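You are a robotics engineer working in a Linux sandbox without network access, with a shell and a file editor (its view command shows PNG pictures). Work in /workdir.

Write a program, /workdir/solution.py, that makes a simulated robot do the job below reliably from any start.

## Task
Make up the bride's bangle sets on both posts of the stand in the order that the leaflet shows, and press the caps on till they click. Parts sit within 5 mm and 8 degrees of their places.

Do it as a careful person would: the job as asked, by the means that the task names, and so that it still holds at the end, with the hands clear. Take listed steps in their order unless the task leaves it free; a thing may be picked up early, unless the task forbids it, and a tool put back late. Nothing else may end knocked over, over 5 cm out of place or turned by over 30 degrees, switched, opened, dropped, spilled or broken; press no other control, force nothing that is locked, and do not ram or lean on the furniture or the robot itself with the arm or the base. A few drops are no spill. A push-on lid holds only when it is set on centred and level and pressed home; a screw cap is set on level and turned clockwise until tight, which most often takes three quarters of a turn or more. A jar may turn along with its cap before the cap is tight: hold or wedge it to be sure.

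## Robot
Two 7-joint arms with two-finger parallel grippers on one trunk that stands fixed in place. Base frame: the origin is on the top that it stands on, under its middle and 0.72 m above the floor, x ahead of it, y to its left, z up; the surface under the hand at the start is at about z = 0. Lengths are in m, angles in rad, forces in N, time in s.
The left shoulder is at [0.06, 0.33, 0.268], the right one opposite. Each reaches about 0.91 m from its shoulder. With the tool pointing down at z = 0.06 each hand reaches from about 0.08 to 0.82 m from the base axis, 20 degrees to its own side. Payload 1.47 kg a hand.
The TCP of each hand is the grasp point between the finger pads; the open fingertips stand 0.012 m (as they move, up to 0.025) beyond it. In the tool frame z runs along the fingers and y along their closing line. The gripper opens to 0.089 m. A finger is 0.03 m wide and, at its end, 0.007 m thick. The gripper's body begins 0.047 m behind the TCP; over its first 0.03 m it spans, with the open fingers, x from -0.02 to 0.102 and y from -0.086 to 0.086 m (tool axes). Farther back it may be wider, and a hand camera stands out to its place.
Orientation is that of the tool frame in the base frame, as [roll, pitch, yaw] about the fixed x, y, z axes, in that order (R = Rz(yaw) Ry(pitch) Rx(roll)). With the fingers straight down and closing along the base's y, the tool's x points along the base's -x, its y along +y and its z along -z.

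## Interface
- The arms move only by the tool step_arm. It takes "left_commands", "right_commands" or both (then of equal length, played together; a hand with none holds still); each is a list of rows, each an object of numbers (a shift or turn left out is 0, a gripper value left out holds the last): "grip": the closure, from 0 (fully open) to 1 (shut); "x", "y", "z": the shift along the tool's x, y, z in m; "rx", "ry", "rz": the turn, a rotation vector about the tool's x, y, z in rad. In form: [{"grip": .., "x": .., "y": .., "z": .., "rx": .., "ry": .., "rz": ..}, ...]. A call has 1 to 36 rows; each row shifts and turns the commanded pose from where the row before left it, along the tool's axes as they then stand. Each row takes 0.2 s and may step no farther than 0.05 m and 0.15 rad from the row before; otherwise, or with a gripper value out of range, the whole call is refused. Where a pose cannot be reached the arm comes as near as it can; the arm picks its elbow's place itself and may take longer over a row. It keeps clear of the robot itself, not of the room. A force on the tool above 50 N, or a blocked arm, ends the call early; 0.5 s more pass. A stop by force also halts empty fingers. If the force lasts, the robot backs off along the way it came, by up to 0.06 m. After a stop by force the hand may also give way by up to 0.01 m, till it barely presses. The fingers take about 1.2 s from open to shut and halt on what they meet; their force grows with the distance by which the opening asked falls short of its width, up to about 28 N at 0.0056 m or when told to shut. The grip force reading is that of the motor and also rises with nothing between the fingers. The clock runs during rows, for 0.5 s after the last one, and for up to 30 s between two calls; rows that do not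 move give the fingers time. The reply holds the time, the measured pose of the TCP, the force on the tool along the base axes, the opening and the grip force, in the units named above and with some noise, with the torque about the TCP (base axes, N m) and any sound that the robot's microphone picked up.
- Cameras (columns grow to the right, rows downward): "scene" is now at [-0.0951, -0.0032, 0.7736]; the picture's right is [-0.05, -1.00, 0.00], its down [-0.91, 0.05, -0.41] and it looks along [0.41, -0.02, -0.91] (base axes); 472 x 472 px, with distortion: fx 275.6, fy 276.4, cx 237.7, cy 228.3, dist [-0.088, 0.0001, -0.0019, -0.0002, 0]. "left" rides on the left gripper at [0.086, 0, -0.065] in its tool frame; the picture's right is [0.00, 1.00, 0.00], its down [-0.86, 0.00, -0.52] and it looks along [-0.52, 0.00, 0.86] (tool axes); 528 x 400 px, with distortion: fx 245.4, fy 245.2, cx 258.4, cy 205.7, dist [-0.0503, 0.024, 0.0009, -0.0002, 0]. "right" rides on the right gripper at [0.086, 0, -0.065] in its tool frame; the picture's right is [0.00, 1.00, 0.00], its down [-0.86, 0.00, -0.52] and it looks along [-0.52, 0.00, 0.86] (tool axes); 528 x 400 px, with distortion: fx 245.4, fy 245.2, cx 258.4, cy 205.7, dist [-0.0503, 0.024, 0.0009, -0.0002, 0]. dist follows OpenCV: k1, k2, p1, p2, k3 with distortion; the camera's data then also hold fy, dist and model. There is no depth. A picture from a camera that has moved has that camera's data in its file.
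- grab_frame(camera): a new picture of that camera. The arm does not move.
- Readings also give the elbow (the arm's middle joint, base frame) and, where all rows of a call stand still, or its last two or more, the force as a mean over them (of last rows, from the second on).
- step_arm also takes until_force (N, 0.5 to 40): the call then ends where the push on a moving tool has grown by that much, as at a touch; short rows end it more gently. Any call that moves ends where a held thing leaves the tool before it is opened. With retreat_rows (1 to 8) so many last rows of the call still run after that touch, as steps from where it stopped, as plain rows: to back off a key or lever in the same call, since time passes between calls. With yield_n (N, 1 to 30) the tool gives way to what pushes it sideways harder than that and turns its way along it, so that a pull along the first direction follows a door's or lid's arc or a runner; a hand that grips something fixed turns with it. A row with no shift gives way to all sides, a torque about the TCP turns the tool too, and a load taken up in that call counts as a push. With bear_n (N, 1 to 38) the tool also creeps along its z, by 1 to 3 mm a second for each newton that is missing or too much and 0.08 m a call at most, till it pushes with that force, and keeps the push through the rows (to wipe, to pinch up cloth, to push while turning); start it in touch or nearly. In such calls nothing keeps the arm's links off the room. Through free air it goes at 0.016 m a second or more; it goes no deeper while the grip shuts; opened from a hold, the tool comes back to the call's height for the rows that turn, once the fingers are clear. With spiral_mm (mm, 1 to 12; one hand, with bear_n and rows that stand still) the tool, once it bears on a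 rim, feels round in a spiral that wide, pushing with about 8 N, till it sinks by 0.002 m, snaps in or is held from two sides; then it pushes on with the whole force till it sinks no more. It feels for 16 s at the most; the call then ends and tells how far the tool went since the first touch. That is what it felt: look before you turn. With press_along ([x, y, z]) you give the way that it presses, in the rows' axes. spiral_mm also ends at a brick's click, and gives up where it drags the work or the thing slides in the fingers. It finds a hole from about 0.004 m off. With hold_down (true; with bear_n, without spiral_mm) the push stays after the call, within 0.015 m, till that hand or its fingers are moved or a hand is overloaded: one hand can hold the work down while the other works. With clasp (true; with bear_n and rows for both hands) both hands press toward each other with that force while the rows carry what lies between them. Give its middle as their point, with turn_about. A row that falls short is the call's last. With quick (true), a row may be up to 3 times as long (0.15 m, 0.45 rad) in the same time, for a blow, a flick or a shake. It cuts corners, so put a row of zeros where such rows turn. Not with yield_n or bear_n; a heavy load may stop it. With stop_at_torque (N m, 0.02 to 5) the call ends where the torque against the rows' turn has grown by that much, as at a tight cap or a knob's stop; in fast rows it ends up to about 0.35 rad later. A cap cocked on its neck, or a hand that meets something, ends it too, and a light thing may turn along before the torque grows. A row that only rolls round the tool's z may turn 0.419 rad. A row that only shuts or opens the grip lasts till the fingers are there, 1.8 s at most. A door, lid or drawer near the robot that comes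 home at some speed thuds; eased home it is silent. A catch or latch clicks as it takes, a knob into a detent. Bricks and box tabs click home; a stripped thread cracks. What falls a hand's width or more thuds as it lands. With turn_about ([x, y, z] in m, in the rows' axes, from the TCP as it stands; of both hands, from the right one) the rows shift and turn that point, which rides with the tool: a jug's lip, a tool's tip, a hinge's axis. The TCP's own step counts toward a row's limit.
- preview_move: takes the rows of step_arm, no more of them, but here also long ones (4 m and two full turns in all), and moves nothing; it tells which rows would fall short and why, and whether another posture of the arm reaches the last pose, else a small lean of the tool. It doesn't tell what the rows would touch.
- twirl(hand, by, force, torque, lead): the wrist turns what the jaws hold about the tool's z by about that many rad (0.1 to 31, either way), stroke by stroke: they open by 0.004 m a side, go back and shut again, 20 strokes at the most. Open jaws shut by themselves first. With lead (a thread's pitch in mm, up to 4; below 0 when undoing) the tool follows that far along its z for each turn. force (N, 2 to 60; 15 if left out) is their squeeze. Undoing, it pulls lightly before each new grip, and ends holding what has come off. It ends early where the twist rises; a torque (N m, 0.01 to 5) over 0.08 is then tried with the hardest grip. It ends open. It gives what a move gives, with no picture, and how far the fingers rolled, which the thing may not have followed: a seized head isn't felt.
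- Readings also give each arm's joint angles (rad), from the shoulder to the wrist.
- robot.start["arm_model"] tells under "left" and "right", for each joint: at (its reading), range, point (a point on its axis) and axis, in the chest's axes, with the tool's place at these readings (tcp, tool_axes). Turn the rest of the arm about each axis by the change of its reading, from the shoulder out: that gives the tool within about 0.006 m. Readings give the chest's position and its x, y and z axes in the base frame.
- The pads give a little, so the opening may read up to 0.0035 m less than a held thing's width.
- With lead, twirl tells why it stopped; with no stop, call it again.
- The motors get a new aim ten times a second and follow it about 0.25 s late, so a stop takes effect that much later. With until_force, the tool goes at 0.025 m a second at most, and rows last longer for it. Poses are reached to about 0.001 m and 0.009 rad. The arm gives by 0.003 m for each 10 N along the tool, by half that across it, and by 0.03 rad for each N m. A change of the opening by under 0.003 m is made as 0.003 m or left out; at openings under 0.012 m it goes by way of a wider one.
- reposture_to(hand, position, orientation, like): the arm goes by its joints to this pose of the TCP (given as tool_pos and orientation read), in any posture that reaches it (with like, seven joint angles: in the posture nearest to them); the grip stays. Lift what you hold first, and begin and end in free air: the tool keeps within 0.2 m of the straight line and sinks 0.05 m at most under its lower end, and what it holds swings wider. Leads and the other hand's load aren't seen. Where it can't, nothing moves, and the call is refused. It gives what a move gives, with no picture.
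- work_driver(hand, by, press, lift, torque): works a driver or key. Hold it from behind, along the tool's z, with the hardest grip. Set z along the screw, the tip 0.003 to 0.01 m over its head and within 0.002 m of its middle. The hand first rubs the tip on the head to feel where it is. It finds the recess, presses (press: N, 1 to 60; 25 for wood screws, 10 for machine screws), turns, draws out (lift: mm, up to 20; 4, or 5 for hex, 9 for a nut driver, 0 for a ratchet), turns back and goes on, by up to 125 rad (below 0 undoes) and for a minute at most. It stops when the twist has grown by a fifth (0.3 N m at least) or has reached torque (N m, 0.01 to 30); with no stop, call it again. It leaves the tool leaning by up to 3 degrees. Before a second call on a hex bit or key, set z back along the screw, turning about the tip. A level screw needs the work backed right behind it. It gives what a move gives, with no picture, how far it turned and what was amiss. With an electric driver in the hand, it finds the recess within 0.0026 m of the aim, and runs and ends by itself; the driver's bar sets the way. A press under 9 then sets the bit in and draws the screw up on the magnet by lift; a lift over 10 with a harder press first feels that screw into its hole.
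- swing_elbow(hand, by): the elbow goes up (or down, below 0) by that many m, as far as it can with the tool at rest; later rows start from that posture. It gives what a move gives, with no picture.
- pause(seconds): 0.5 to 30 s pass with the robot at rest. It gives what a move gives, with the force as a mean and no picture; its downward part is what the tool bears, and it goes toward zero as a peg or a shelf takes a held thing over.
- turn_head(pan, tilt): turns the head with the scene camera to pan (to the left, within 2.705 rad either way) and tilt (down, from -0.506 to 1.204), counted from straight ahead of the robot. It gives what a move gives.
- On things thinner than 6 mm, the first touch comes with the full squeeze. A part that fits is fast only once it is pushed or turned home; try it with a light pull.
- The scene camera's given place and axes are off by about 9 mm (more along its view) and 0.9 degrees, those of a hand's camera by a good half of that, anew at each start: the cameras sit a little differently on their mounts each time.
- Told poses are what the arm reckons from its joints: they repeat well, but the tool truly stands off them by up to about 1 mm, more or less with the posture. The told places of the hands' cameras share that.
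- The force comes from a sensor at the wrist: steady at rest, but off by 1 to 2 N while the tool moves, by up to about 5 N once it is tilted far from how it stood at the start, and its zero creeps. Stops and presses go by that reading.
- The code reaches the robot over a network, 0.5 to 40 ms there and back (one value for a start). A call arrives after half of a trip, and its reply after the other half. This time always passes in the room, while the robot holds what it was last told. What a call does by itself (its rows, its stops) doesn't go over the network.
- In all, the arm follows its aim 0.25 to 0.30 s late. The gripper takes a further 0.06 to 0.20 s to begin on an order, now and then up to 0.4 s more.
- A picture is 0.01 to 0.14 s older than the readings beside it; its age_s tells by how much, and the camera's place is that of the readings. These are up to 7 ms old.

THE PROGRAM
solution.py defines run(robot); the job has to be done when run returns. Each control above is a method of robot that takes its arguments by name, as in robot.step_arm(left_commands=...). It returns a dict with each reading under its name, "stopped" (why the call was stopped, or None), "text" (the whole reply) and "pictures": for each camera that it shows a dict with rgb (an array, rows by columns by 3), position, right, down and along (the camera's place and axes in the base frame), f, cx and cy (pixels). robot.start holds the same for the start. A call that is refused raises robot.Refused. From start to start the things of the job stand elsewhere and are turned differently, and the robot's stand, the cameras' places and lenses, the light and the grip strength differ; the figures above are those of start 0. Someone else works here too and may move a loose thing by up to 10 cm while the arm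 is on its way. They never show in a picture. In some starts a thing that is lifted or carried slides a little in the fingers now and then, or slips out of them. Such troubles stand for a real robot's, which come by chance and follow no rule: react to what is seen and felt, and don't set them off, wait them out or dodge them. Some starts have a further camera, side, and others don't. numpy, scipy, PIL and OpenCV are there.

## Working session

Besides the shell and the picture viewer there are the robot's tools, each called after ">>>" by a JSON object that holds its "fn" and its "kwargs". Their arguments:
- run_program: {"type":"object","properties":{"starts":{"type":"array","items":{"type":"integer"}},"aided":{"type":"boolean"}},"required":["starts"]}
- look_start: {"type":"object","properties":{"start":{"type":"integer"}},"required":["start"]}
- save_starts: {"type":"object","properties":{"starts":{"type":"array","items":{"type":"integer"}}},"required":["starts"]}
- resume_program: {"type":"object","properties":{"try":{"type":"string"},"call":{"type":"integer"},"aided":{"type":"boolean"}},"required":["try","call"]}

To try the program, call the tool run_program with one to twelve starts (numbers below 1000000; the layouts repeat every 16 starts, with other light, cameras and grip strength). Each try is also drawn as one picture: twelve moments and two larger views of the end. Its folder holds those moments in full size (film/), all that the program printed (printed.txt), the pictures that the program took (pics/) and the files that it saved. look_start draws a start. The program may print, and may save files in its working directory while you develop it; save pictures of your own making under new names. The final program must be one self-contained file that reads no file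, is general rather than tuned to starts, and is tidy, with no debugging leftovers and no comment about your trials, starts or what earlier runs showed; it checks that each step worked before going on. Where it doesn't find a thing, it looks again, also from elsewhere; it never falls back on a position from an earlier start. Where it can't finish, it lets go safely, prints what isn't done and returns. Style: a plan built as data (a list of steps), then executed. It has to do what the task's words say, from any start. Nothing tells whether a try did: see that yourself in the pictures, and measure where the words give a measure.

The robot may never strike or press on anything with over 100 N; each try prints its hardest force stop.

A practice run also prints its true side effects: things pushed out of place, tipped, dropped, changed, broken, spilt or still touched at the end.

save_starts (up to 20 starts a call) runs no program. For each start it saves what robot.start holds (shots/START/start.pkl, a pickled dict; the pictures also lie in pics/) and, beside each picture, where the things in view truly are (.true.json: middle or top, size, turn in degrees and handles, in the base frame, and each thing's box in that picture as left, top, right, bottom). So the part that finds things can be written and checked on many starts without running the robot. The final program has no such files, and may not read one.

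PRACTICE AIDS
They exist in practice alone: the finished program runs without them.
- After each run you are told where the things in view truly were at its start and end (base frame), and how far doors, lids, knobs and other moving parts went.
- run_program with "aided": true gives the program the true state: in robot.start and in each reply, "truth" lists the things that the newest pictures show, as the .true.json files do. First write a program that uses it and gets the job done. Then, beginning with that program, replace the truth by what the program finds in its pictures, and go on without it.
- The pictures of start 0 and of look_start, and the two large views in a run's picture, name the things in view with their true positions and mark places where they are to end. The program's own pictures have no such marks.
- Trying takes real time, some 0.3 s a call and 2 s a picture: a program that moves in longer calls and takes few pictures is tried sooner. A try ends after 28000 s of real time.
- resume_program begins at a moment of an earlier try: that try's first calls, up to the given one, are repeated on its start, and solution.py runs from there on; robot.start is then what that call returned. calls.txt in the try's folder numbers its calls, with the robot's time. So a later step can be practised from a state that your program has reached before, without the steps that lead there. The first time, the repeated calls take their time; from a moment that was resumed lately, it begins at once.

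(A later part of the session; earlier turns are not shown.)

```bash
cd /workdir && cat src/c_see.py
```

```text
# ---------------------------------------------------------------- pictures

class View:
    """One picture with its camera. mount corrects the camera's place: a shift and a turn in its own axes."""

    def __init__(self, picture, mount=np.zeros(6)):
        self.rgb = np.asarray(picture["rgb"], np.float32)
        self.focal = np.array([picture["f"], picture.get("fy", picture["f"])])
        self.centre = np.array([picture["cx"], picture["cy"]])
        self.lens = np.array(picture.get("dist", np.zeros(5)), float)
        axes = np.transpose([picture["right"], picture["down"], picture["along"]])
        self.told = np.array(picture["position"]), Rotation.from_matrix(axes).as_matrix()
        self.edge_fields = {}
        self.remount(mount)

    def remount(self, mount):
        position, axes = self.told
        self.eye, self.axes = position + axes @ mount[:3], axes @ spin(mount[3:])
        return self

    def project(self, points):
        """Pixels of points; those out of the lens's field land far outside the picture."""
        local = (points - self.eye) @ self.axes
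        depth = np.maximum(local[..., 2], 1e-3)
        x, y = np.clip(local[..., 0] / depth, -9, 9), np.clip(local[..., 1] / depth, -9, 9)
        k1, k2, p1, p2, k3 = self.lens
        r2 = np.minimum(x * x + y * y, 2.5)
        scale = 1 + r2 * (k1 + r2 * (k2 + r2 * k3)) + 2 * (p1 * y + p2 * x)
        return np.stack([x * scale + p2 * r2, y * scale + p1 * r2], -1) * self.focal + self.centre

    def frames(self, points, border=3):
        pixels = self.project(points)
        return ((pixels > border) & (pixels < np.array(self.rgb.shape[1::-1]) - 1 - border)).all(-1)

    def colours(self, points):
        return read_pixels(self.rgb, self.project(points))

    def white(self):
        """The tone of the brighter half of the picture, which is mostly bench top."""
        shades = tones(self.rgb[::4, ::4])
        return np.median(shades[shades[..., 0] >= np.median(shades[..., 0])], 0)

    def edge_match(self, points, tangents, blur):
        """How well the picture's edges run through the points along the tangents, from -1 to 1."""
        if blur not in self.edge_fields:
            self.edge_fields[blur] = edge_field(self.rgb, blur)
        pixels = self.project(points)
        dx, dy = np.moveaxis(self.project(points + 1e-3 * tangents) - pixels, -1, 0)
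        edges = read_pixels(self.edge_fields[blur], pixels)
        return (edges[..., 0] * (dy * dy - dx * dx) - edges[..., 1] * 2 * dx * dy) / (dx * dx + dy * dy + 1e-9)


def read_pixels(image, pixels):
    flat = pixels.reshape(-1, 2).astype(np.float32)
    rows = np.resize(flat, (len(flat) // 1024 + 1, 1024, 2))
    values = cv2.remap(image, rows, None, cv2.INTER_LINEAR).reshape(-1, image.shape[2])
    return values[:len(flat)].reshape(pixels.shape[:-1] + image.shape[2:])


def tones(rgb):
    """Lightness, redness and yellowness on a log scale, where light and colour cast only add a constant."""
    r, g, b = np.moveaxis(np.log(rgb + 8), -1, 0)
    return np.stack([(r + g + b) / 3, r - g, g - b], -1)


def edge_field(rgb, blur, faint=0.06):
    """Edges as the cosine and sine of twice their normal's angle, scaled from 0 (none) to 1 (strong)."""
    smooth = cv2.GaussianBlur(2 * rgb - rgb.mean(2, keepdims=True), (0, 0), blur)    # colour outweighs shadow
    gx, gy = (cv2.Scharr(smooth, -1, 1 - i, i, scale=1 / 32) for i in (0, 1))
    xx, xy, yy = (gx * gx).mean(2), (gx * gy).mean(2), (gy * gy).mean(2)
    strength = np.sqrt(xx + yy) + 1e-6
    floor = faint * (cv2.GaussianBlur(rgb.mean(2), (0, 0), 6) + 30) / np.hypot(blur, 1)
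    return np.dstack([xx - yy, 2 * xy]).astype(np.float32) / (strength * (strength + floor))[..., None].astype(np.float32)


def grid(*axes):
    return np.stack(np.meshgrid(*axes, indexing="ij"), -1)


def climb(score, start, spans, steps, rounds=5, tries=3):
    """The best place within the spans round start: a grid search, then ever finer steps from its peaks."""
    steps = np.array(steps, float)
    places = start + grid(*(step * np.arange(-round(span / step), round(span / step) + 1)
                            for span, step in zip(spans, steps)))
    flat = places.reshape(-1, len(steps))
    scores = np.concatenate([score(flat[i:i + 1000], True) for i in range(0, len(flat), 1000)])
    peaks = np.flatnonzero(scores == ndimage.maximum_filter(scores.reshape(places.shape[:-1]), 3).ravel())
    around = grid(*[(0, -1, 1)] * len(steps)).reshape(-1, len(steps)) * steps
    best = flat[peaks[np.argsort(-scores[peaks])[:tries]]]
    for turn in range(1, rounds + 1):
        near = best[:, None] + around * 0.6 ** turn
        scores = score(near.reshape(-1, len(steps)), False).reshape(near.shape[:2])
        best = near[np.arange(len(best)), scores.argmax(1)]
    return best[scores.max(1).argmax()], scores.max()


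# ---------------------------------------------------------------- round things

GOOD_MATCH = 0.35
OUTER, INNER, WHOLE = 1, -1, 0      # where a rim shows: on the wall that faces out or in, or all round


def rims(kind):
    """The circular edges of a thing as (radius, height above its foot, where it shows)."""
    if kind == "post":
        return ((PIN_RADIUS, PIN_TOP, WHOLE), (PIN_RADIUS, POST_TOP, OUTER),
                (CROWN_RADIUS, POST_TOP, WHOLE), (POST_RADIUS, POST_SHOULDER, WHOLE))
    if kind == "cap":
        return (CAP_RADIUS, CAP_RIM, INNER), (CAP_RADIUS, 0.6 * CAP_RIM, OUTER), (KNOB_CROWN, HEIGHT[kind], INNER)
    return ((BANGLE_RIM, HEIGHT[kind], WHOLE), (BANGLE_INNER, HEIGHT[kind], WHOLE),
            (BANGLE_RIM, 0, OUTER), (BANGLE_INNER, 0, INNER))


def spokes(axis, count=48):
    """Directions all round an axis that stands roughly upright."""
    angles = np.arange(count)[:, None] * 2 * np.pi / count
    across = unit(np.cross((0.0, 1.0, 0.0), axis))[..., None, :]
    return np.cos(angles) * across + np.sin(angles) * np.cross(axis[..., None, :], across)


def rim_match(view, kind, feet, axes, blur):
    """How well the picture's edges fit a round thing, for a batch of its poses."""
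    out = spokes(axes)
    tangents = np.cross(axes[..., None, :], out)
    total = count = 0
    for radius, height, side in rims(kind):
        points = (feet + height * axes)[:, None] + radius * out
        facing = (unit(view.eye - points) * out).sum(-1)
        weight = np.clip(0.5 + 10 * side * facing, 0, 1) if side else np.ones_like(facing)
        total, count = total + (weight * view.edge_match(points, tangents, blur)).sum(1), count + weight.sum(1)
    return total / count


def fit_upright(view, kind, foot, span):
    """Where a round thing stands near foot, at that height, and how well it fits there."""
    def score(places, coarse):
        return rim_match(view, kind, np.insert(places, 2, foot[2], 1), UP, 1.2 if coarse else 0.7)

    step = 1.6 * norm(foot + UP * rims(kind)[0][1] - view.eye) / view.focal[0]
    place, match = climb(score, foot[:2], (span, span), (step, step))
    return at_height(place, foot[2]), match


def fit_post(view, near, span):
    """How well a post fits near a place, where it stands and what shows at its top: "post" or "cap"."""
    fits = [(*fit_upright(view, top, at_height(near, z), span), top) for top, z in (("post", 0), ("cap", POST_TOP))]
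    foot, match, top = max(fits, key=lambda fit: fit[1])
    return match, at_height(foot, 0), top


def is_purple(shades):
    light, red, yellow = np.moveaxis(shades, -1, 0)
    return (light < -0.3) & (red - 1.5 * yellow > 0.28) & (yellow < 0.1) & (red > 0.13) & (red < 0.9)


def stack_height(view, foot):
    """How high the bangles reach on a post: the level below which its near side is no longer purple."""
    out = spokes(UP)
    out = out[out[:, :2] @ unit((view.eye - foot)[:2]) > 0.7]
    levels = np.arange(POST_SHOULDER, PLATE_TOP - 0.005, -0.001)
    crown = circle_tone(view, at_height(foot, POST_TOP), 0.017)
    wall = foot + POST_RADIUS * out + levels[:, None, None] * UP
    light, red, yellow = np.moveaxis(tones(view.colours(wall)) - crown, -1, 0)
    bare = (red < 0.25) & (yellow < 0.3) & ((light < 0) | (red > -0.15))
    return levels[np.cumsum(bare.mean(1) - 0.6).argmax()]


def spot_posts(view):
    """Rough places of the posts, from right to left, and how well purple patches fill their outlines."""
    purple = is_purple(tones(cv2.GaussianBlur(view.rgb, (0, 0), 1)) - view.white())
    purple = ndimage.binary_fill_holes(ndimage.binary_opening(purple, iterations=2)).astype(np.float32)[..., None]
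    feet = grid(np.arange(-0.1, 0.65, 0.005), np.arange(-1.1, 1.1, 0.005), 0.0).reshape(-1, 3)
    middle = (PLATE_TOP + POST_TOP) / 2 * UP
    feet = feet[read_pixels(purple, view.project(feet + middle))[:, 0] > 0.5]
    out = spokes(UP, 16)
    facing = unit((view.eye - feet)[:, :2]) @ out[:, :2].T
    outline = POST_RADIUS * out - np.clip(facing / 0.3, -1, 1)[..., None] * (POST_TOP - PLATE_TOP) / 2 * UP
    within, without = (read_pixels(purple, view.project(feet[:, None] + middle + scale * outline)).mean((1, 2))
                       for scale in (0.7, 1.35))
    best = np.argsort(without - within)[:1000]
    feet, fill = feet[best], (within - without)[best]
    apart = feet - feet[:, None]
    pairs = np.minimum(fill, fill[:, None]) * (np.abs(norm(apart) - POST_SPACING) < 0.009) * (apart[..., 1] > 0)
    if not pairs.size:
        return 0.0, None
    return pairs.max(), feet[list(np.unravel_index(pairs.argmax(), pairs.shape))]


def calibrate(views, posts):
    """The mount of a hand camera and the places of the posts, from views of the stand from all round."""
    mount = np.zeros(6)
    for span in (0.02, 0.003):
        sightings = []
        for view in views:
            for post, guess in enumerate(posts):
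                foot, match = fit_upright(view.remount(mount), "post", guess, span)
                if match > GOOD_MATCH:
                    sightings.append((view, post, view.project(foot + UP * PIN_TOP)))
        if len(sightings) < 7:
            raise Trouble("the posts were not seen from enough sides")

        def errors(x):
            pins = np.insert(x[6:].reshape(2, 2), 2, PIN_TOP, 1)
            off = [view.remount(x[:6]).project(pins[post]) - pixel for view, post, pixel in sightings]
            spacing = (norm(pins[1] - pins[0]) - POST_SPACING) / 0.0005
            return np.concatenate(off + [x[:3] / 0.008, x[3:6] / 0.012, [spacing]])

        x = least_squares(errors, np.append(mount, posts[:, :2]), loss="soft_l1", x_scale=0.001).x
        mount, posts = x[:6], np.insert(x[6:].reshape(2, 2), 2, 0, 1)
    return mount, posts


def fit_held(view, kind, tool, hold):
    """How a part sits in the fingers, near where it sat, and how well it fits there."""
    def score(holds, coarse):
        moved = np.minimum(np.abs(holds - hold) / (0.004, 0.004, 0.004, 0.1), 1).sum(1)
        return rim_match(view, kind, *held_pose(tool, holds), 1.5 if coarse else 0.8) - 0.04 * moved

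    return climb(score, hold, (0.012, 0, 0.007, 0.3), (0.001, 0.001, 0.001, 0.05), rounds=7, tries=5)


def held_pose(tool, hold):
    """Foot and axis of a held part; a hold is its foot in the tool frame and the lean that sets it level."""
    position, axes = tool
    return position + hold[..., :3] @ axes.T, -(axes @ rot(1, -hold[..., 3]))[..., 2]


def name_colour(shades, plain):
    """The kind of bangle that has these tones; plain is the most colour that pearl may show."""
    colours = shades[:, 1:]
    red, yellow = np.median(colours[norm(colours) >= np.quantile(norm(colours), 0.6)], 0)
    if red < -0.25 * plain and yellow > 0:
        return "green"
    if np.hypot(red, yellow) < plain:
        return "pearl"
    return "gold" if yellow > 0.6 * red else "red"


def bangle_colour(view, foot, axis, white):
    """The kind of a bangle, by its top and by the walls that face the camera."""
    out = spokes(axis)
    facing = (out @ (view.eye - foot) > BANGLE_OUTER)[:, None]
    walls = np.where(facing, BANGLE_OUTER, BANGLE_INNER) * out + 0.007 * axis
    top = (BANGLE_OUTER + BANGLE_INNER) / 2 * out + 0.012 * axis
    return name_colour(tones(view.colours(foot + np.vstack([walls, top[::2]]))) - white, 0.34)


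def circle_tone(view, middle, radius):
    return np.median(tones(view.colours(middle + radius * spokes(UP))), 0)


def identify(view, spot):
    """The part that lies at a round spot, or None."""
    ground = circle_tone(view, spot, 0.046)
    light, red, _ = circle_tone(view, spot + CAP_RIM * UP, 0.013) - ground
    kind = "cap" if light < -0.5 and red > 0.27 else "pearl"
    foot, match = fit_upright(view, kind, spot, 0.007)
    if kind != "cap":
        kind = bangle_colour(view, foot, UP, ground)
        foot, match = fit_upright(view, kind, spot, 0.007)
    glare = unit(view.eye - foot)[2] > 0.975
    return Part(Counter({kind: (norm(view.eye - foot) + glare) ** -2}), foot) if match > 0.42 else None


def round_spots(view, z):
    """Places where the picture, seen from straight above, has edges that run round like a part's."""
    pitch = 0.00125
    along = np.arange(-0.42, 0.42, pitch)
    plan = grid(view.eye[0] + along, view.eye[1] + along, z + 0.008)[:, :, 0]
    edges = edge_field(view.colours(plan), 1.0) * view.frames(plan)[..., None]
    y, x = np.moveaxis(pitch * grid(np.arange(-28, 29), np.arange(-28, 29)), -1, 0)
    band = np.abs(np.hypot(x, y) - 0.030) < 0.0035
    angle = 2 * np.arctan2(y, x)
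    votes = sum(cv2.filter2D(edges[..., i], -1, band * wave(angle) / band.sum())
                for i, wave in enumerate((np.cos, np.sin)))
    peaks = (votes == ndimage.maximum_filter(votes, 31)) & (votes > 0.25)
    return plan[peaks] - 0.008 * UP


# ---------------------------------------------------------------- the leaflet

# Places on the card, from 0 to 1; boxes are (left, top, right, bottom).
FIRST_ICON, PANEL_SIZE = (0.234, 0.134), (0.24, 0.29)
CARD_AND_PLAN = ((0, 0, 1, 1), (0.56, 0.734, 0.92, 0.966))
UPPER_PANELS = ((0.26, 0.10, 0.50, 0.39), (0.50, 0.10, 0.74, 0.39), (0.74, 0.10, 0.98, 0.39))


def on_leaflet(poses, marks):
    """Base-frame points of marks (right, down; from 0 to 1) on the leaflet, for a batch of (x, y, yaw)."""
    rise = (1 - marks[..., 1]) * LEAFLET_HEIGHT
    local = np.stack([rise * np.tan(LEAFLET_LEAN), (0.5 - marks[..., 0]) * LEAFLET_WIDTH, rise], -1)
    return local @ rot(2, -poses[..., 2]) + (poses * (1, 1, 0))[..., None, :]


def fit_leaflet(view, guess, spans, boxes):
    """The leaflet's pose near a guess, from the edges of some boxes on it, and how well they fit."""
    corners = np.array([[(left, top), (right, top), (right, bottom), (left, bottom)]
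                        for left, top, right, bottom in boxes])
    sides = np.roll(corners, 1, 1) - corners
    shares = np.linspace(0.06, 0.94, 9)[:, None, None, None]
    marks, onward = ((corners + share * sides).reshape(-1, 2) for share in (shares, shares + 0.01))

    def score(poses, coarse):
        points = on_leaflet(poses, marks)
        return view.edge_match(points, unit(on_leaflet(poses, onward) - points), 3.0 if coarse else 1.2).mean(1)

    return climb(score, guess, spans, (0.006, 0.006, 0.03), rounds=7, tries=6)


def read_order(view, pose):
    """The bangles from the lowest up, by the colour of the icons in the leaflet's panels 2 to 7."""
    patch = grid(*[np.linspace(-0.022, 0.022, 15)] * 2).reshape(-1, 2)
    order = []
    for panel in range(1, 7):
        middle = np.add(FIRST_ICON, np.multiply(PANEL_SIZE, (panel % 4, panel // 4)))
        icon, paper = (on_leaflet(pose, middle + patch + (aside, 0)) for aside in (0, -0.1 if panel % 4 else 0.09))
        if not view.frames(icon).all():
            raise Trouble("the picture does not show the whole leaflet")
        order.append(name_colour(tones(view.colours(icon)) - np.median(tones(view.colours(paper)), 0), 0.17))
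    return order
```

```bash
cd /workdir && cat src/d_rig.py
```

```text
# ---------------------------------------------------------------- what is known of the bench

@dataclass(eq=False)
class Part:
    votes: Counter                  # for its kind; a better view has more of them
    foot: np.ndarray                # middle of its underside
    failures: int = 0

    @property
    def kind(self):
        return self.votes.most_common(1)[0][0]


class Bench:
    """The stand, the leaflet and the loose parts as last seen, and the room that is left to the arms."""

    # The arms stay in a bay round the stand, and above whatever stands on the next bench.
    BEHIND, TO_THE_RIGHT, TO_THE_LEFT = 0.44, 0.585, 0.53

    def __init__(self):
        self.middle = None          # where the stand was first seen
        self.posts = None           # the two posts' axes on the bench top
        self.leaflet = None         # (x, y, yaw) of the middle of its lower edge
        self.parts = []
        self.stacks = ([], [])

    def stand_pose(self):
        along = self.posts[1] - self.posts[0]
        return self.posts.mean(0), np.arctan2(-along[0], along[1])

    def stack_top(self, post):
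        return PLATE_TOP + sum(HEIGHT[kind] for kind in self.stacks[post] if kind != "cap")

    def gap(self, points, but_part=None, but_post=None):
        """Distance from the points to the room and the things in it, but for the one worked on."""
        if self.middle is None:
            return points[..., 2] - LEAFLET_HEIGHT
        local = points - self.middle
        gaps = [self.BEHIND - local[..., 0], local[..., 1] + self.TO_THE_RIGHT,
                box_gap(local, np.array([0, self.TO_THE_LEFT + 1, 0]), (1, 1, 0.085)),
                box_gap(local, np.array([0.5, self.TO_THE_LEFT + 1.09, 0]), (0.3, 1, 0.27)),
                self.leaflet_gap(points), self.stand_gap(points, but_post)]
        low = points[..., 2] < 0.1
        parts_gap = np.ones(low.shape)
        for part in self.parts:
            if part is not but_part:
                gap = column_gap(points[low], part.foot, BANGLE_OUTER, part.foot[2] + HEIGHT[part.kind])
                parts_gap[low] = np.minimum(parts_gap[low], gap + 0.01)
        return np.min(gaps + [parts_gap], 0)

    def stand_gap(self, points, but_post=None):
        middle, yaw = self.stand_pose()
        return np.min([box_gap(points, middle, (*PLATE_HALF, PLATE_TOP), yaw)]
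                      + [column_gap(points, foot, BANGLE_OUTER, 0.125 if "cap" in self.stacks[post] else 0.11)
                         for post, foot in enumerate(self.posts) if post != but_post], 0)

    def leaflet_gap(self, points):
        """The leaflet is a card on a prop. Until it is found, all the back of the bay counts as leaflet."""
        found = self.leaflet is not None
        pose = self.leaflet if found else self.middle + (0.19, 0, 0)
        x, y, z = np.moveaxis((points - at_height(pose, 0)) @ rot(2, pose[2]), -1, 0)
        return np.max([np.abs(y) - (LEAFLET_WIDTH / 2 if found else 0.5), z - LEAFLET_HEIGHT,
                       z * np.sin(LEAFLET_LEAN) - x * np.cos(LEAFLET_LEAN)], 0) - 0.005

    def cells(self, pitch):
        """Points all over the bay's bench top."""
        x, y, _ = self.middle
        return grid(np.arange(-0.04, x + self.BEHIND - 0.02, pitch),
                    np.arange(y - self.TO_THE_RIGHT + 0.02, y + self.TO_THE_LEFT + 0.06, pitch), 0.0).reshape(-1, 3)

    def note(self, seen, overlooked):
        """Take in the parts that a picture shows; forget those that it would show, had they stayed."""
        for part in seen:
            known = min(self.parts, key=lambda other: norm(other.foot - part.foot), default=None)
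            if known is None or norm(known.foot - part.foot) > 0.03:
                self.parts.append(part)
                continue
            known.votes = part.votes + known.votes if norm(known.foot - part.foot) < 0.012 else part.votes
            known.foot = part.foot
            overlooked = [other for other in overlooked if other is not known]
        self.parts = [part for part in self.parts if part not in overlooked]


# ---------------------------------------------------------------- moving the robot

FULL_OPENING = 0.089


class Rig:
    """The robot's controls, put in terms of poses in the base frame and of clear routes."""

    def __init__(self, robot, bench):
        self.robot, self.bench, self.state = robot, bench, robot.start
        self.arms = {hand: Arm(robot.start, hand) for hand in HANDS}
        self.feet = [at_height(arm.shoulder, 0) for arm in self.arms.values()]
        self.loaded = dict.fromkeys(HANDS, False)
        self.mounts = {}            # of the hand cameras that are calibrated
        self.shunned = {hand: [] for hand in HANDS}     # postures that the robot would not go to
        self.clicked = False        # whether a cap was heard to snap home

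    def call(self, control, **arguments):
        """Run one control; returns why it was stopped, or None."""
        try:
            self.state = getattr(self.robot, control)(**arguments)
        except self.robot.Refused as refusal:
            raise Trouble(f"{control} was refused: {refusal}") from None
        self.clicked |= any(sound in str(self.state.get("heard")) for sound in ("snap", "click"))
        return self.state["stopped"]

    def pose(self, hand):
        return (np.array(self.state[f"{hand}_tool_pos"]),
                Rotation.from_euler("xyz", self.state[f"{hand}_orientation"]).as_matrix())

    def joints(self, hand):
        return np.array(self.state[f"{hand}_joint angles"])

    def opening(self, hand):
        return self.state[f"{hand}_grip_width"]

    def force(self, hand):
        return np.array(self.state.get(f"{hand}_mean force", self.state[f"{hand}_force"]))

    def rows(self, hand, rows, **options):
        return self.call("step_arm", **{f"{hand}_commands": rows}, **options)

    def grip(self, hand, opening):
        return self.rows(hand, [{"grip": float(np.clip(1 - opening / FULL_OPENING, 0, 1))}, {}])

    def move(self, hand, position, axes=None, step=0.03, rest=0, **options):
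        """Go straight to a pose, then stand still for some rows; returns why it was stopped, or None."""
        start, R = self.pose(hand)
        turn = np.zeros(3) if axes is None else Rotation.from_matrix(R.T @ axes).as_rotvec()
        count = int(np.clip(np.ceil(max(norm(position - start) / step, norm(turn) / 0.1)), 1, 36 - rest))
        rows = []
        for _ in range(count):
            values = np.concatenate([R.T @ (position - start), turn]) / count
            rows.append(dict(zip(("x", "y", "z", "rx", "ry", "rz"), values.tolist())))
            R = R @ spin(turn / count)
        return self.rows(hand, rows + [{}] * rest, **options)

    def press(self, hand, force, **options):
        self.rows(hand, [{}] * 10, bear_n=force, press_along=(-UP @ self.pose(hand)[1]).tolist(), **options)

    def move_freely(self, hand, position, axes=None, **options):
        """A straight move that has to arrive."""
        stopped = self.move(hand, position, axes, **options)
        if not stopped and norm(self.pose(hand)[0] - position) > 0.004:
            stopped = self.move(hand, position, axes, **options)
        if stopped or norm(self.pose(hand)[0] - position) > 0.004:
            raise Trouble(stopped or "the arm fell short")

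    def rise(self, hand, z=0.165):
        """Go straight up to at least that height."""
        position = self.pose(hand)[0]
        if position[2] < z:
            self.move_freely(hand, at_height(position, z))

    def space(self, hand, opening=None, loaded=None, alone=False, **worked_on):
        """The space that an arm moves in; alone counts only the other arm's shoulder, as when that is parked."""
        opening = self.opening(hand) if opening is None else opening
        gripper = tool_balls(opening, self.loaded[hand] if loaded is None else loaded)
        other = other_hand(hand)
        posture = np.zeros(7) if alone else self.joints(other)
        centres, radii, link = self.arms[other].balls(posture[None], tool_balls(FULL_OPENING, False))
        counted = link <= (2 if alone else 7)
        return Space(self.arms[hand], self.joints(hand), self.feet, gripper,
                     lambda points: self.bench.gap(points, **worked_on), (centres[0, counted], radii[counted]),
                     self.shunned[hand])

    def travel(self, hand, goal):
        """Take the arm through free air to a posture."""
        route = self.space(hand).route(self.joints(hand), goal)
        if route is None:
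            self.shunned[hand].append(goal)
            raise Trouble(f"no clear route for the {hand} arm")
        for posture in route:
            self.reposture(hand, posture)

    def reposture(self, hand, posture, splits=2):
        """Go straight by the joints; a way that the robot refuses is tried again in halves."""
        frames = self.arms[hand].frames(posture[None])
        (position,), (axes,) = frames[-1]
        try:
            stopped = self.call("reposture_to", hand=hand, position=position.tolist(), like=posture.tolist(),
                                orientation=Rotation.from_matrix(axes).as_euler("xyz").tolist())
        except Trouble:
            self.shunned[hand].append(posture)
            if not splits:
                raise
            self.reposture(hand, (self.joints(hand) + posture) / 2, splits - 1)
            return self.reposture(hand, posture, splits - 1)
        if stopped:
            raise Trouble(stopped)
        reached = self.arms[hand].frames(self.joints(hand)[None])
        if max(norm(a[0] - b[0])[0] for a, b in zip(frames, reached)) > 0.04:
            self.shunned[hand].append(posture)
            raise Trouble(f"the {hand} arm took another posture")

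    def reach(self, hand, track):
        """Go to where a track of postures begins, with the other arm out of its way."""
        self.make_room(hand, track)
        self.travel(hand, track[0])
        self.rows(hand, [{}])

    def best_way(self, hands, positions, axes, extra_cost=0.0):
        """The easiest (hand, pose index, postures) to one of the tool poses; None if all are out of reach."""
        extra_cost = extra_cost + np.zeros(len(axes))
        ways = [(cost, hand, index, track) for hand in hands
                for cost, index, track in self.space(hand, alone=True).approaches(positions, axes, extra_cost)[:1]]
        return min(ways, key=lambda way: way[0])[1:] if ways else None

    def make_room(self, hand, postures):
        """Park the other arm, if need be, away from these postures and from the way through them."""
        corners = np.vstack([self.joints(hand), postures])
        sweep = np.vstack([np.linspace(a, b, 2 + int(np.abs(b - a).max() / 0.3))
                           for a, b in zip(corners, corners[1:])])
        gripper = tool_balls(FULL_OPENING, False)
        centres, radii, _ = self.arms[hand].balls(sweep, gripper)
        swept = centres.reshape(-1, 3), np.tile(radii, len(sweep))
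        other = other_hand(hand)
        arm, space = self.arms[other], self.space(other)

        def room_left(posture):
            centres, radii, _ = arm.balls(posture[None], gripper)
            return min(balls_gap(centres[0, 3:], radii[3:], *swept), 0.15)

        now = room_left(self.joints(other))
        if now > 0.07:
            return
        headings, reaches = (grid.ravel() for grid in np.meshgrid(np.arange(-1.6, 1.7, 0.4), (0.24, 0.36)))
        positions = at_height(arm.shoulder, 0.38) + rot(2, headings)[:, :, 0] * reaches[:, None]
        parks = space.approaches(positions, tool_down(headings), 0.3 * np.abs(headings))
        for _, _, (posture,) in sorted(parks, key=lambda park: park[0] - 60 * room_left(park[2][0]))[:4]:
            if room_left(posture) > now + 0.005 and space.route(self.joints(other), posture):
                return self.travel(other, posture)

    def look(self, camera):
        picture = self.robot.grab_frame(camera=camera)["pictures"][camera]
        return View(picture, self.mounts.get(camera, np.zeros(6)))

    def unblocked(self, eye, points, spare=0.0):
        """Whether parts at the points can be seen from the eye: steeply enough and past all that stands fixed."""
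        shares = np.linspace(0, 0.7, 15)[:, None]
        rays = points + shares[..., None] * (eye - points)
        gaps = np.min([self.bench.stand_gap(rays), self.bench.leaflet_gap(rays), fixture_gap(rays, self.feet)], 0)
        steep = norm((eye - points)[:, :2]) + 2 * spare < min(1.2 * eye[2], 0.38)
        return steep & (gaps > (0.012 + spare) * (1 - shares)).all(0)

    def in_sight(self, view, points, spare=0.0):
        """Whether parts at the points show whole, with some room to spare, in a picture just taken."""
        outlines = points[:, None] + (0.035 + spare) * spokes(UP, 8)
        clear = self.unblocked(view.eye, points, spare) & view.frames(outlines).all(1)
        rays, lengths = unit(points - view.eye), norm(points - view.eye)[:, None]
        for hand, arm in self.arms.items():
            (centres,), radii, _ = arm.balls(self.joints(hand)[None], tool_balls(self.opening(hand), False))
            along = rays @ (centres - view.eye).T
            aside = np.sqrt(np.maximum(norm(centres - view.eye) ** 2 - along ** 2, 0))
            clear &= ((along < 0.04) | (aside > radii + (0.02 + spare) * along / lengths)).all(1)
        return clear


def other_hand(hand):
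    return HANDS[1 - HANDS.index(hand)]
```

```bash
cd /workdir && cat src/e_job.py
```

```text
# ---------------------------------------------------------------- looking for things

class Scout:
    """Takes the hand cameras to where they see the stand, the leaflet and the parts."""

    def __init__(self, rig):
        self.rig, self.bench = rig, rig.bench
        self.unsearched = np.zeros((0, 3))

    def views_around(self):
        """Pictures from where the arms stand: as they are, with the wrists rolled and with the head turned."""
        rig = self.rig
        for camera in HANDS + ("scene",):
            yield rig.look(camera)
        for hand in reversed(HANDS):
            for roll in np.linspace(-2.5, 2.5, 6):
                sweep = np.linspace(rig.joints(hand), np.append(rig.joints(hand)[:6], roll), 20)
                gaps = rig.space(hand).gap(sweep)
                if gaps.min() > min(gaps[0] - 0.005, 0.01):
                    rig.reposture(hand, sweep[-1])
                    yield rig.look(hand)
        if "head pan, tilt" in rig.state:
            for pan in (-0.9, 0.0, 0.9):
                rig.call("turn_head", pan=pan, tilt=1.0)
                yield rig.look("scene")

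    def find_stand(self):
        for view in self.views_around():
            fill, posts = spot_posts(view)
            if fill > 0.6:
                self.bench.posts, self.bench.middle = posts, posts.mean(0)
                try:
                    return self.look_down_on_stand(HANDS)
                except Trouble:
                    self.bench.middle = None
        raise Trouble("the stand is nowhere to be seen")

    def calibrate_cameras(self):
        """Circle the stand with each hand that reaches it, to learn how its camera sits."""
        rig, bench = self.rig, self.bench
        leans = np.array([0, -0.2, 0.2])
        for hand in sorted(set(HANDS) - set(rig.mounts), key=lambda h: norm(rig.pose(h)[0] - bench.middle)):
            away = bench.middle - rig.arms[hand].shoulder
            views = []
            for turn, z in ((0, 0.29), (-0.7, 0.18), (-2.1, 0.18), (0.7, 0.18), (2.1, 0.18)):
                axes = tool_down(np.arctan2(away[1], away[0]) + turn, leans)
                way = rig.best_way([hand], np.tile(at_height(bench.posts.mean(0), z), (3, 1)), axes, 20 * abs(leans))
                if way:
                    rig.reach(hand, way[2])
                    views.append(rig.look(hand))
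            if len(views) >= 4:
                rig.mounts[hand], bench.posts = calibrate(views, bench.posts)
                bench.middle = bench.posts.mean(0)
        if not rig.mounts:
            raise Trouble("neither hand reaches the stand")

    def look_down_on_stand(self, hands):
        """Find both posts anew, from high above where they were."""
        axes = tool_down(HEADINGS[::2])
        view = self.look_from(hands, np.tile(at_height(self.bench.posts.mean(0), 0.3), (len(axes), 1)), axes)
        options = []
        for first in (0, 1):
            _, foot, _ = fit_post(view, self.bench.posts[first], 0.11)
            guesses = self.bench.posts + foot - self.bench.posts[first]
            matches, posts, _ = zip(*(fit_post(view, guess, 0.035) for guess in guesses))
            if min(matches) > GOOD_MATCH and abs(norm(posts[1] - posts[0]) - POST_SPACING) < 0.01:
                options.append((min(matches), np.array(posts)))
        if not options:
            raise Trouble("the posts are not where they were seen")
        self.bench.posts = max(options, key=lambda option: option[0])[1]

    def sight_post(self, hand, view, post):
        """Bring the stand's place up to date from a view of one post; returns whether that view showed it."""
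        match, foot, _ = fit_post(view, self.bench.posts[post], 0.008)
        if match > GOOD_MATCH:
            self.bench.posts = self.bench.posts + foot - self.bench.posts[post]
            return True
        self.look_down_on_stand([hand])
        return False

    def look_from(self, hands, positions, axes, extra_cost=0.0):
        """A picture from the easiest of some tool poses."""
        way = self.rig.best_way(hands, positions, axes, extra_cost)
        if not way:
            raise Trouble("no hand reaches a place to look from")
        self.rig.reach(way[0], way[2])
        return self.rig.look(way[0])

    def look_at_stack(self, hand, post):
        """A picture of a post from the side and above."""
        headings, leans = grid(HEADINGS, (0, -0.2)).reshape(-1, 2).T
        axes = tool_down(headings, leans)
        for _ in range(2):
            eyes = self.bench.posts[post] + 0.125 * rot(2, headings)[:, :, 0]
            positions = (eyes - axes @ CAMERA) * (1, 1, 0) + 0.165 * UP
            turn = 1 - axes[:, :, 0] @ self.rig.pose(hand)[1][:, 0]
            view = self.look_from([hand], positions, axes, 2 * turn)
            if self.sight_post(hand, view, post):
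                return view
        raise Trouble("the post's top cannot be seen")

    def read_leaflet(self):
        """Find the leaflet behind the stand, then read the order of the bangles from close by."""
        bench, hands = self.bench, list(self.rig.mounts)
        for side in (0, 0.3, -0.3):
            sides = side + np.array([0, -0.2, 0.2, -0.4, 0.4])
            axes = tool_down(np.pi + sides, -0.73)
            eyes = bench.middle + (0.29, 0, 0.33) - 0.31 * rot(2, sides)[:, :, 0]
            view = self.look_from(hands, eyes - axes @ CAMERA, axes, 3 * abs(sides - side))
            pose, match = fit_leaflet(view, bench.middle + (0.25, 0, 0), (0.09, 0.2, 0.27), CARD_AND_PLAN)
            if match > 0.5:
                bench.leaflet = pose
                break
        else:
            raise Trouble("the leaflet is nowhere to be seen")
        sides, leans = grid((0, -0.2, 0.2), (-0.5, -0.35, -0.65)).reshape(-1, 2).T
        axes = tool_down(np.pi + pose[2] + sides, leans)
        eyes = on_leaflet(pose, np.array([[0.58, 0.28]])) - 0.19 * axes @ unit(np.array([-0.3, 0, 1]))
        view = self.look_from(hands, eyes - axes @ CAMERA, axes, 5 * abs(sides) + 3 * abs(leans + 0.5))
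        pose, match = fit_leaflet(view, pose, (0, 0, 0), UPPER_PANELS)
        if match < 0.25:
            raise Trouble("the leaflet is not where it was seen")
        return read_order(view, pose)

    def search_anew(self):
        self.unsearched = self.bench.cells(0.03)

    def look_for_parts(self, hand, aim=np.inf):
        """Take a picture from where the hand is, and note the parts in it; aim is what the fingers point at."""
        rig, bench = self.rig, self.bench
        view = rig.look(hand)
        spots = round_spots(view, 0.0)
        seen = [identify(view, spot) for spot in spots[rig.in_sight(view, spots) | (norm(spots - aim) < 0.02)]
                if spot[1] < bench.middle[1] + bench.TO_THE_LEFT + 0.1]
        bench.note([part for part in seen if part],
                   [part for part in bench.parts if rig.in_sight(view, part.foot[None], 0.008)[0]])
        aslant = unit(view.eye - self.unsearched)[:, 2] < 0.97
        self.unsearched = self.unsearched[~(aslant & rig.in_sight(view, self.unsearched, 0.01))]

    def search(self, wanted):
        """Look over the bench, where most of it is unsearched first, till the wanted parts are all found."""
        rig, bench = self.rig, self.bench
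        eyes = bench.cells(0.11) + 0.36 * UP
        axes = tool_down(HEADINGS[::3])
        untried = np.ones((len(eyes), len(axes)), bool) & (bench.gap(eyes) > 0.05)[:, None]
        gains = None
        while Counter(wanted) - Counter(part.kind for part in bench.parts):
            if gains is None:
                gains = np.array([(in_field(eye, axes, self.unsearched)
                                   & rig.unblocked(eye, self.unsearched, 0.012)).sum(1) for eye in eyes])
            gains = gains * untried
            if gains.max() < 1:
                return False
            best = np.argsort(-gains, axis=None)[:min(16, np.count_nonzero(gains))]
            i, j = np.unravel_index(best, gains.shape)
            way = rig.best_way(rig.mounts, eyes[i] - axes[j] @ CAMERA, axes[j], -4 * gains[i, j] / gains.max())
            if way:
                hand, k, track = way
                untried[i[k], j[k]], gains = False, None
                rig.reach(hand, track)
                self.look_for_parts(hand)
            else:
                untried[i, j] = False
        return True


def in_field(eye, axes, points):
    """For each tool orientation, which points a hand camera at the eye would show well, above the fingers."""
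    x, y, z = np.moveaxis((points - eye) @ axes, -1, 0)
    return (x < -0.02 * z) & (x > -0.7 * z) & (np.abs(y) < 0.75 * z - 0.4 * x) & (np.hypot(x, y) > 0.26 * z)


# ---------------------------------------------------------------- handling the parts

HEADINGS = np.arange(24) * np.pi / 12
LEANS = (0.0, -0.2, 0.2, -0.4, 0.4, -0.55, 0.6, 0.8)
HOVER, CARRY_HEIGHT = 0.14, 0.14
DEEPEST = 0.05                      # a held bangle goes no lower on its post: the palm would meet the pin


@dataclass(frozen=True)
class Grip:
    width: float                    # of the part, where it is held
    tips: float                     # height of the fingertips above the part's foot
    wide: float                     # the openings to come with, to squeeze with and to let go with
    tight: float
    loose: float


def grip_for(kind):
    if kind == "cap":
        return Grip(2 * KNOB_RADIUS, 0.013, 0.050, 0.010, 0.045)
    return Grip(2 * BANGLE_OUTER, 0.003, 0.078, 0.052, 0.074)


def planned_hold(kind, lean):
    grip = grip_for(kind)
    tips = np.array([0, 0, tip_reach(grip.width)])
    return np.append(tips - (grip.tips + 0.008 * abs(np.sin(lean))) * UP @ tool_down(0, lean), lean)


@dataclass
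class Load:
    hand: str
    kind: str
    hold: np.ndarray


class Handler:
    """Picks the parts up and puts them on the posts, one at a time."""

    def __init__(self, scout):
        self.scout, self.rig, self.bench = scout, scout.rig, scout.bench
        self.load = None
        self.rng = np.random.default_rng(0)

    def seat(self, kind, post):
        """How low a held part's foot goes on the post."""
        return POST_TOP if kind == "cap" else max(self.bench.stack_top(post), DEEPEST) + 0.001

    def ways_down(self, load, part):
        """Ways to the part on the bench, along the fingers; after a failure, others than the last."""
        axes = tool_down(HEADINGS, load.hold[3])
        space = self.rig.space(load.hand, grip_for(load.kind).wide, False, alone=True, but_part=part)
        return space.approaches(part.foot - axes @ load.hold[:3], axes, part.failures * self.rng.random(len(axes)),
                                [-HOVER * axes[:, :, 2]])

    def ways_on(self, load, post):
        """Ways onto a post: from a place where the camera sees its top, across and then straight down."""
        axes, foot = tool_down(HEADINGS, load.hold[3]), at_height(self.bench.posts[post], self.seat(load.kind, post))
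        positions = foot - axes @ load.hold[:3]
        lifts = np.tile((CARRY_HEIGHT - foot[2]) * UP, (len(axes), 1))
        eyes, sight_lines = positions + lifts + axes @ CAMERA, axes @ (-0.22, 0, 1)
        aims = eyes + sight_lines * (POST_TOP - eyes[:, 2:]) / sight_lines[:, 2:]
        space = self.rig.space(load.hand, grip_for(load.kind).width, True, alone=True, but_post=post)
        return space.approaches(positions, axes, np.zeros(len(axes)), [lifts, (foot - aims) * (1, 1, 0)])

    def choose_grasp(self, part, post=None):
        """The best (load, way) to take a part, so that it can go onto the post if one is given; or None."""
        best_cost, best = np.inf, None
        for lean, hand in product(LEANS, self.rig.mounts):
            if best_cost < 8 * abs(lean) + 2.5:
                break
            load = Load(hand, part.kind, planned_hold(part.kind, lean))
            down = self.ways_down(load, part)
            onward = down if post is None or not down else self.ways_on(load, post)
            if onward:
                cost = down[0][0] + onward[0][0] + 8 * abs(lean) + part.failures * self.rng.random()
                if cost < best_cost:
                    best_cost, best = cost, (load, down[0])
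        return best

    def fetch(self, kind, post):
        """Pick up a part for a post. One that cannot go there as it lies is first moved to a better place."""
        if not self.scout.search([kind]):
            self.scout.search_anew()
            raise Trouble(f"no {kind} part is to be seen")
        parts = sorted((part for part in self.bench.parts if part.kind == kind),
                       key=lambda part: 0.2 * part.failures + norm(part.foot - self.bench.posts[post]))
        for target, part in product((post, None), parts):
            grasp = self.choose_grasp(part, target)
            if grasp:
                self.pick(part, *grasp)
                if target is None:
                    part = self.set_down(post)
                    self.pick(part, *self.choose_grasp(part, post))
                return
        raise Trouble(f"no {kind} part is within reach")

    def pick(self, part, load, way):
        rig, hand, grip = self.rig, load.hand, grip_for(load.kind)
        axes, planned = tool_down(HEADINGS[way[1]], load.hold[3]), part.foot
        part.failures += 1
        rig.grip(hand, grip.wide)
        rig.reach(hand, way[2])
        self.scout.look_for_parts(hand, planned)
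        if part.foot is planned and part in self.bench.parts:
            self.bench.parts.remove(part)
        if part not in self.bench.parts or part.kind != load.kind or norm(part.foot - planned) > 0.008:
            self.scout.search_anew()
            raise Trouble(f"the {load.kind} part is not where it was seen")
        position = part.foot - axes @ load.hold[:3]
        try:
            rig.move_freely(hand, position - 0.03 * axes[:, 2], axes)
            rig.move(hand, position, axes, step=0.005, rest=1, until_force=4)
            if norm(rig.pose(hand)[0] - position) > 0.003:
                raise Trouble("the fingers met something on their way down")
            rig.grip(hand, grip.tight)
            reached, axes_reached = rig.pose(hand)
            load.hold[:3] = (part.foot - reached) @ axes_reached * (1, 0, 1)
            self.take(load)
            self.bench.parts.remove(part)
            self.check_grip()
        finally:
            rig.move_freely(hand, position - HOVER * axes[:, 2], axes)

    def take(self, load):
        self.load, self.rig.loaded[load.hand] = load, True

    def let_go(self):
        load, self.load = self.load, None
        self.rig.loaded[load.hand] = False
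        self.rig.grip(load.hand, grip_for(load.kind).loose)

    def check_grip(self):
        load = self.load
        if abs(self.rig.opening(load.hand) + 0.001 - grip_for(load.kind).width) > 0.004:
            self.let_go()
            self.scout.search_anew()
            raise Trouble(f"the {load.kind} part is not in the fingers")

    def set_down(self, post=None):
        """Lay the held part on a free place; if a post is given, on one from where it can go onto that."""
        rig, bench, load = self.rig, self.bench, self.load
        places = bench.cells(0.06)
        places = places[(bench.gap(places) > 0.07) & (fixture_gap(places, rig.feet) > 0.1)]
        for place in sorted(places, key=lambda place: norm(place - bench.posts.mean(0)))[:25]:
            part = Part(Counter({load.kind: 100}), place)
            ways = self.ways_down(load, part)
            if ways and (post is None or self.choose_grasp(part, post)):
                break
        else:
            raise Trouble(f"no free place for the {load.kind} part")
        axes = tool_down(HEADINGS[ways[0][1]], load.hold[3])
        position = place - axes @ load.hold[:3]
        rig.reach(load.hand, ways[0][2])
        try:
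            rig.move_freely(load.hand, position - 0.03 * axes[:, 2], axes)
            rig.move(load.hand, position, axes, step=0.004, until_force=4)
            self.let_go()
            bench.parts.append(part)
        finally:
            rig.move_freely(load.hand, position - HOVER * axes[:, 2], axes)
        return part

    def line_up(self, post):
        """Bring the held part level and centred over the post, by a picture that shows both."""
        rig, load = self.rig, self.load
        for _ in range(3):
            self.check_grip()
            ways = self.ways_on(load, post)
            if not ways:
                break
            rig.reach(load.hand, ways[0][2])
            self.check_grip()
            view, before = rig.look(load.hand), load.hold
            hold, match = fit_held(view, load.kind, rig.pose(load.hand), before)
            if match < 0.42:
                break
            load.hold = hold
            seen = load.kind if load.kind == "cap" else bangle_colour(view, *self.held_pose(), view.white())
            if seen != load.kind:
                load.kind = seen
                break
            if self.scout.sight_post(load.hand, view, post) and abs(hold[3] - before[3]) < 0.1:
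                axes = tool_down(HEADINGS[ways[0][1]], hold[3])
                for z in (CARRY_HEIGHT - 0.005, PIN_TOP + 0.006):
                    rig.move_freely(load.hand, at_height(self.bench.posts[post], z) - axes @ hold[:3], axes, rest=1)
                return axes
        self.set_down()
        raise Trouble("the part has to be taken anew")

    def held_pose(self):
        return held_pose(self.rig.pose(self.load.hand), self.load.hold)

    def put_on(self, post):
        """Lower the held part onto the post and let go of it, but only once it has gone down."""
        rig, load = self.rig, self.load
        axes = self.line_up(post)
        seat = self.seat(load.kind, post)
        position = at_height(self.bench.posts[post], seat) - axes @ load.hold[:3]
        try:
            if load.kind == "cap":
                rig.move(load.hand, position, axes, step=0.002, until_force=3)
                self.check_grip()
                rig.press(load.hand, 9)
                if self.held_pose()[0][2] > seat + 0.007:
                    rig.press(load.hand, 12, spiral_mm=3)
                if self.held_pose()[0][2] < seat + 0.007:
                    self.press_till_click(load.hand)
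            else:
                rig.move(load.hand, position, axes, step=0.004, until_force=6, yield_n=2)
            self.check_grip()
            if self.held_pose()[0][2] > seat + 0.007 and not rig.clicked:
                raise Trouble(f"the {load.kind} part does not go down")
            self.let_go()
        finally:
            rig.rise(load.hand)

    def press_till_click(self, hand):
        for force in (19, 28, 38, 38):
            if not self.rig.clicked:
                self.rig.press(hand, force)

    def push_down(self, hand, post, opening, height, till_click=False):
        """Push on what is on a post with the fingertips, from the given height on; returns how low they got."""
        rig = self.rig
        headings, leans = grid(HEADINGS, (0, -0.2, 0.2)).reshape(-1, 2).T
        axes = tool_down(headings, leans)
        positions = at_height(self.bench.posts[post], height) - tip_reach(opening) * axes[:, :, 2]
        lifts = np.tile((0.15 - height) * UP, (len(axes), 1))
        ways = rig.space(hand, opening, alone=True, but_post=post).approaches(positions, axes, 20 * abs(leans), [lifts])
        if not ways:
            raise Trouble("the post is out of reach")
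        _, k, track = ways[0]
        rig.grip(hand, opening)
        rig.reach(hand, track)
        try:
            rig.move(hand, positions[k], axes[k], step=0.004, until_force=6, yield_n=3)
            if till_click:
                self.press_till_click(hand)
            return rig.pose(hand)[0][2] - positions[k, 2] + height
        finally:
            rig.rise(hand)


# ---------------------------------------------------------------- the plan

@dataclass
class Step:
    title: str
    action: Callable
    arguments: tuple = ()
    tries: int = 3


class Job:
    """The steps of the job. Each one raises Trouble unless it has seen or felt that it worked."""

    def __init__(self, robot):
        self.bench = Bench()
        self.rig = Rig(robot, self.bench)
        self.scout = Scout(self.rig)
        self.handler = Handler(self.scout)
        self.order = []
        self.carrier = None         # the hand that had this step's part, which may by now be on its post

    def preparation(self):
        return [Step("find the stand", self.scout.find_stand),
                Step("calibrate the hand cameras", self.scout.calibrate_cameras),
                Step("read the leaflet", self.read_leaflet),
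                Step("find the parts", self.find_parts)]

    def assembly(self):
        posts = list(enumerate(("right", "left")))
        return ([Step(f"thread bangle {layer} ({kind}) onto the {side} post", self.thread, (kind, post), 8)
                 for layer, kind in enumerate(self.order, 1) for post, side in posts]
                + [Step(f"press a cap onto the {side} post", self.cap, (post,), 8) for post, side in posts])

    def ending(self):
        return [Step("put down what is held", self.put_down), Step("take the hands clear", self.clear_hands)]

    def read_leaflet(self):
        self.order = self.scout.read_leaflet()
        print("The leaflet shows, from the bottom up:", ", ".join(self.order))

    def find_parts(self):
        self.scout.search_anew()
        if not self.scout.search(2 * (self.order + ["cap"])):
            print("Not all parts are in sight yet; they will be looked for again in their turn.")
            self.scout.search_anew()

    def bring(self, kind, post):
        handler = self.handler
        if handler.load and handler.load.kind != kind:
            handler.set_down()
        if not handler.load:
            handler.fetch(kind, post)
        self.carrier, self.rig.clicked = handler.load.hand, False
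        handler.put_on(post)

    def thread(self, kind, post):
        if self.handler.load or not self.carrier:
            self.bring(kind, post)
        top = self.bench.stack_top(post) + HEIGHT[kind]
        view = self.scout.look_at_stack(self.carrier, post)
        excess = stack_height(view, self.bench.posts[post]) - min(top, POST_SHOULDER)
        if excess < -0.007:
            self.carrier = None
            raise Trouble("the bangle is not on the post")
        if excess > 0.008:
            lowest = max(top, DEEPEST)
            if self.handler.push_down(self.carrier, post, 2 * BANGLE_INNER + 0.002, lowest) > lowest + 0.004:
                raise Trouble("the bangle sticks on the post")
        self.bench.stacks[post].append(kind)
        self.carrier = None

    def cap(self, post):
        if self.handler.load or not self.carrier:
            self.bring("cap", post)
        view = self.scout.look_at_stack(self.carrier, post)
        if fit_post(view, self.bench.posts[post], 0.003)[2] != "cap":
            self.carrier = None
            raise Trouble("the cap is not on the post")
        if not self.rig.clicked:
            self.handler.push_down(self.carrier, post, 0.0, POST_TOP + HEIGHT["cap"], till_click=True)
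        if not self.rig.clicked:
            raise Trouble("the cap has not clicked")
        self.bench.stacks[post].append("cap")
        self.carrier = None

    def put_down(self):
        if self.handler.load:
            self.handler.check_grip()
            self.handler.set_down()

    def clear_hands(self):
        for hand in HANDS:
            self.rig.rise(hand, 0.24)


def execute(plan):
    """Carry out the steps in turn, each with its tries; returns those that are not done."""
    for number, step in enumerate(plan):
        for _ in range(step.tries):
            try:
                step.action(*step.arguments)
                break
            except Trouble as trouble:
                print(f"{step.title}: {trouble}")
        else:
            return plan[number:]
    return []


def run(robot):
    job = Job(robot)
    undone = execute(job.preparation())
    undone = undone + job.assembly() if undone else execute(job.assembly())
    undone += execute(job.ending())
    print("Not done: " + "; ".join(step.title for step in undone) if undone else "Both bangle sets are made up.")
```

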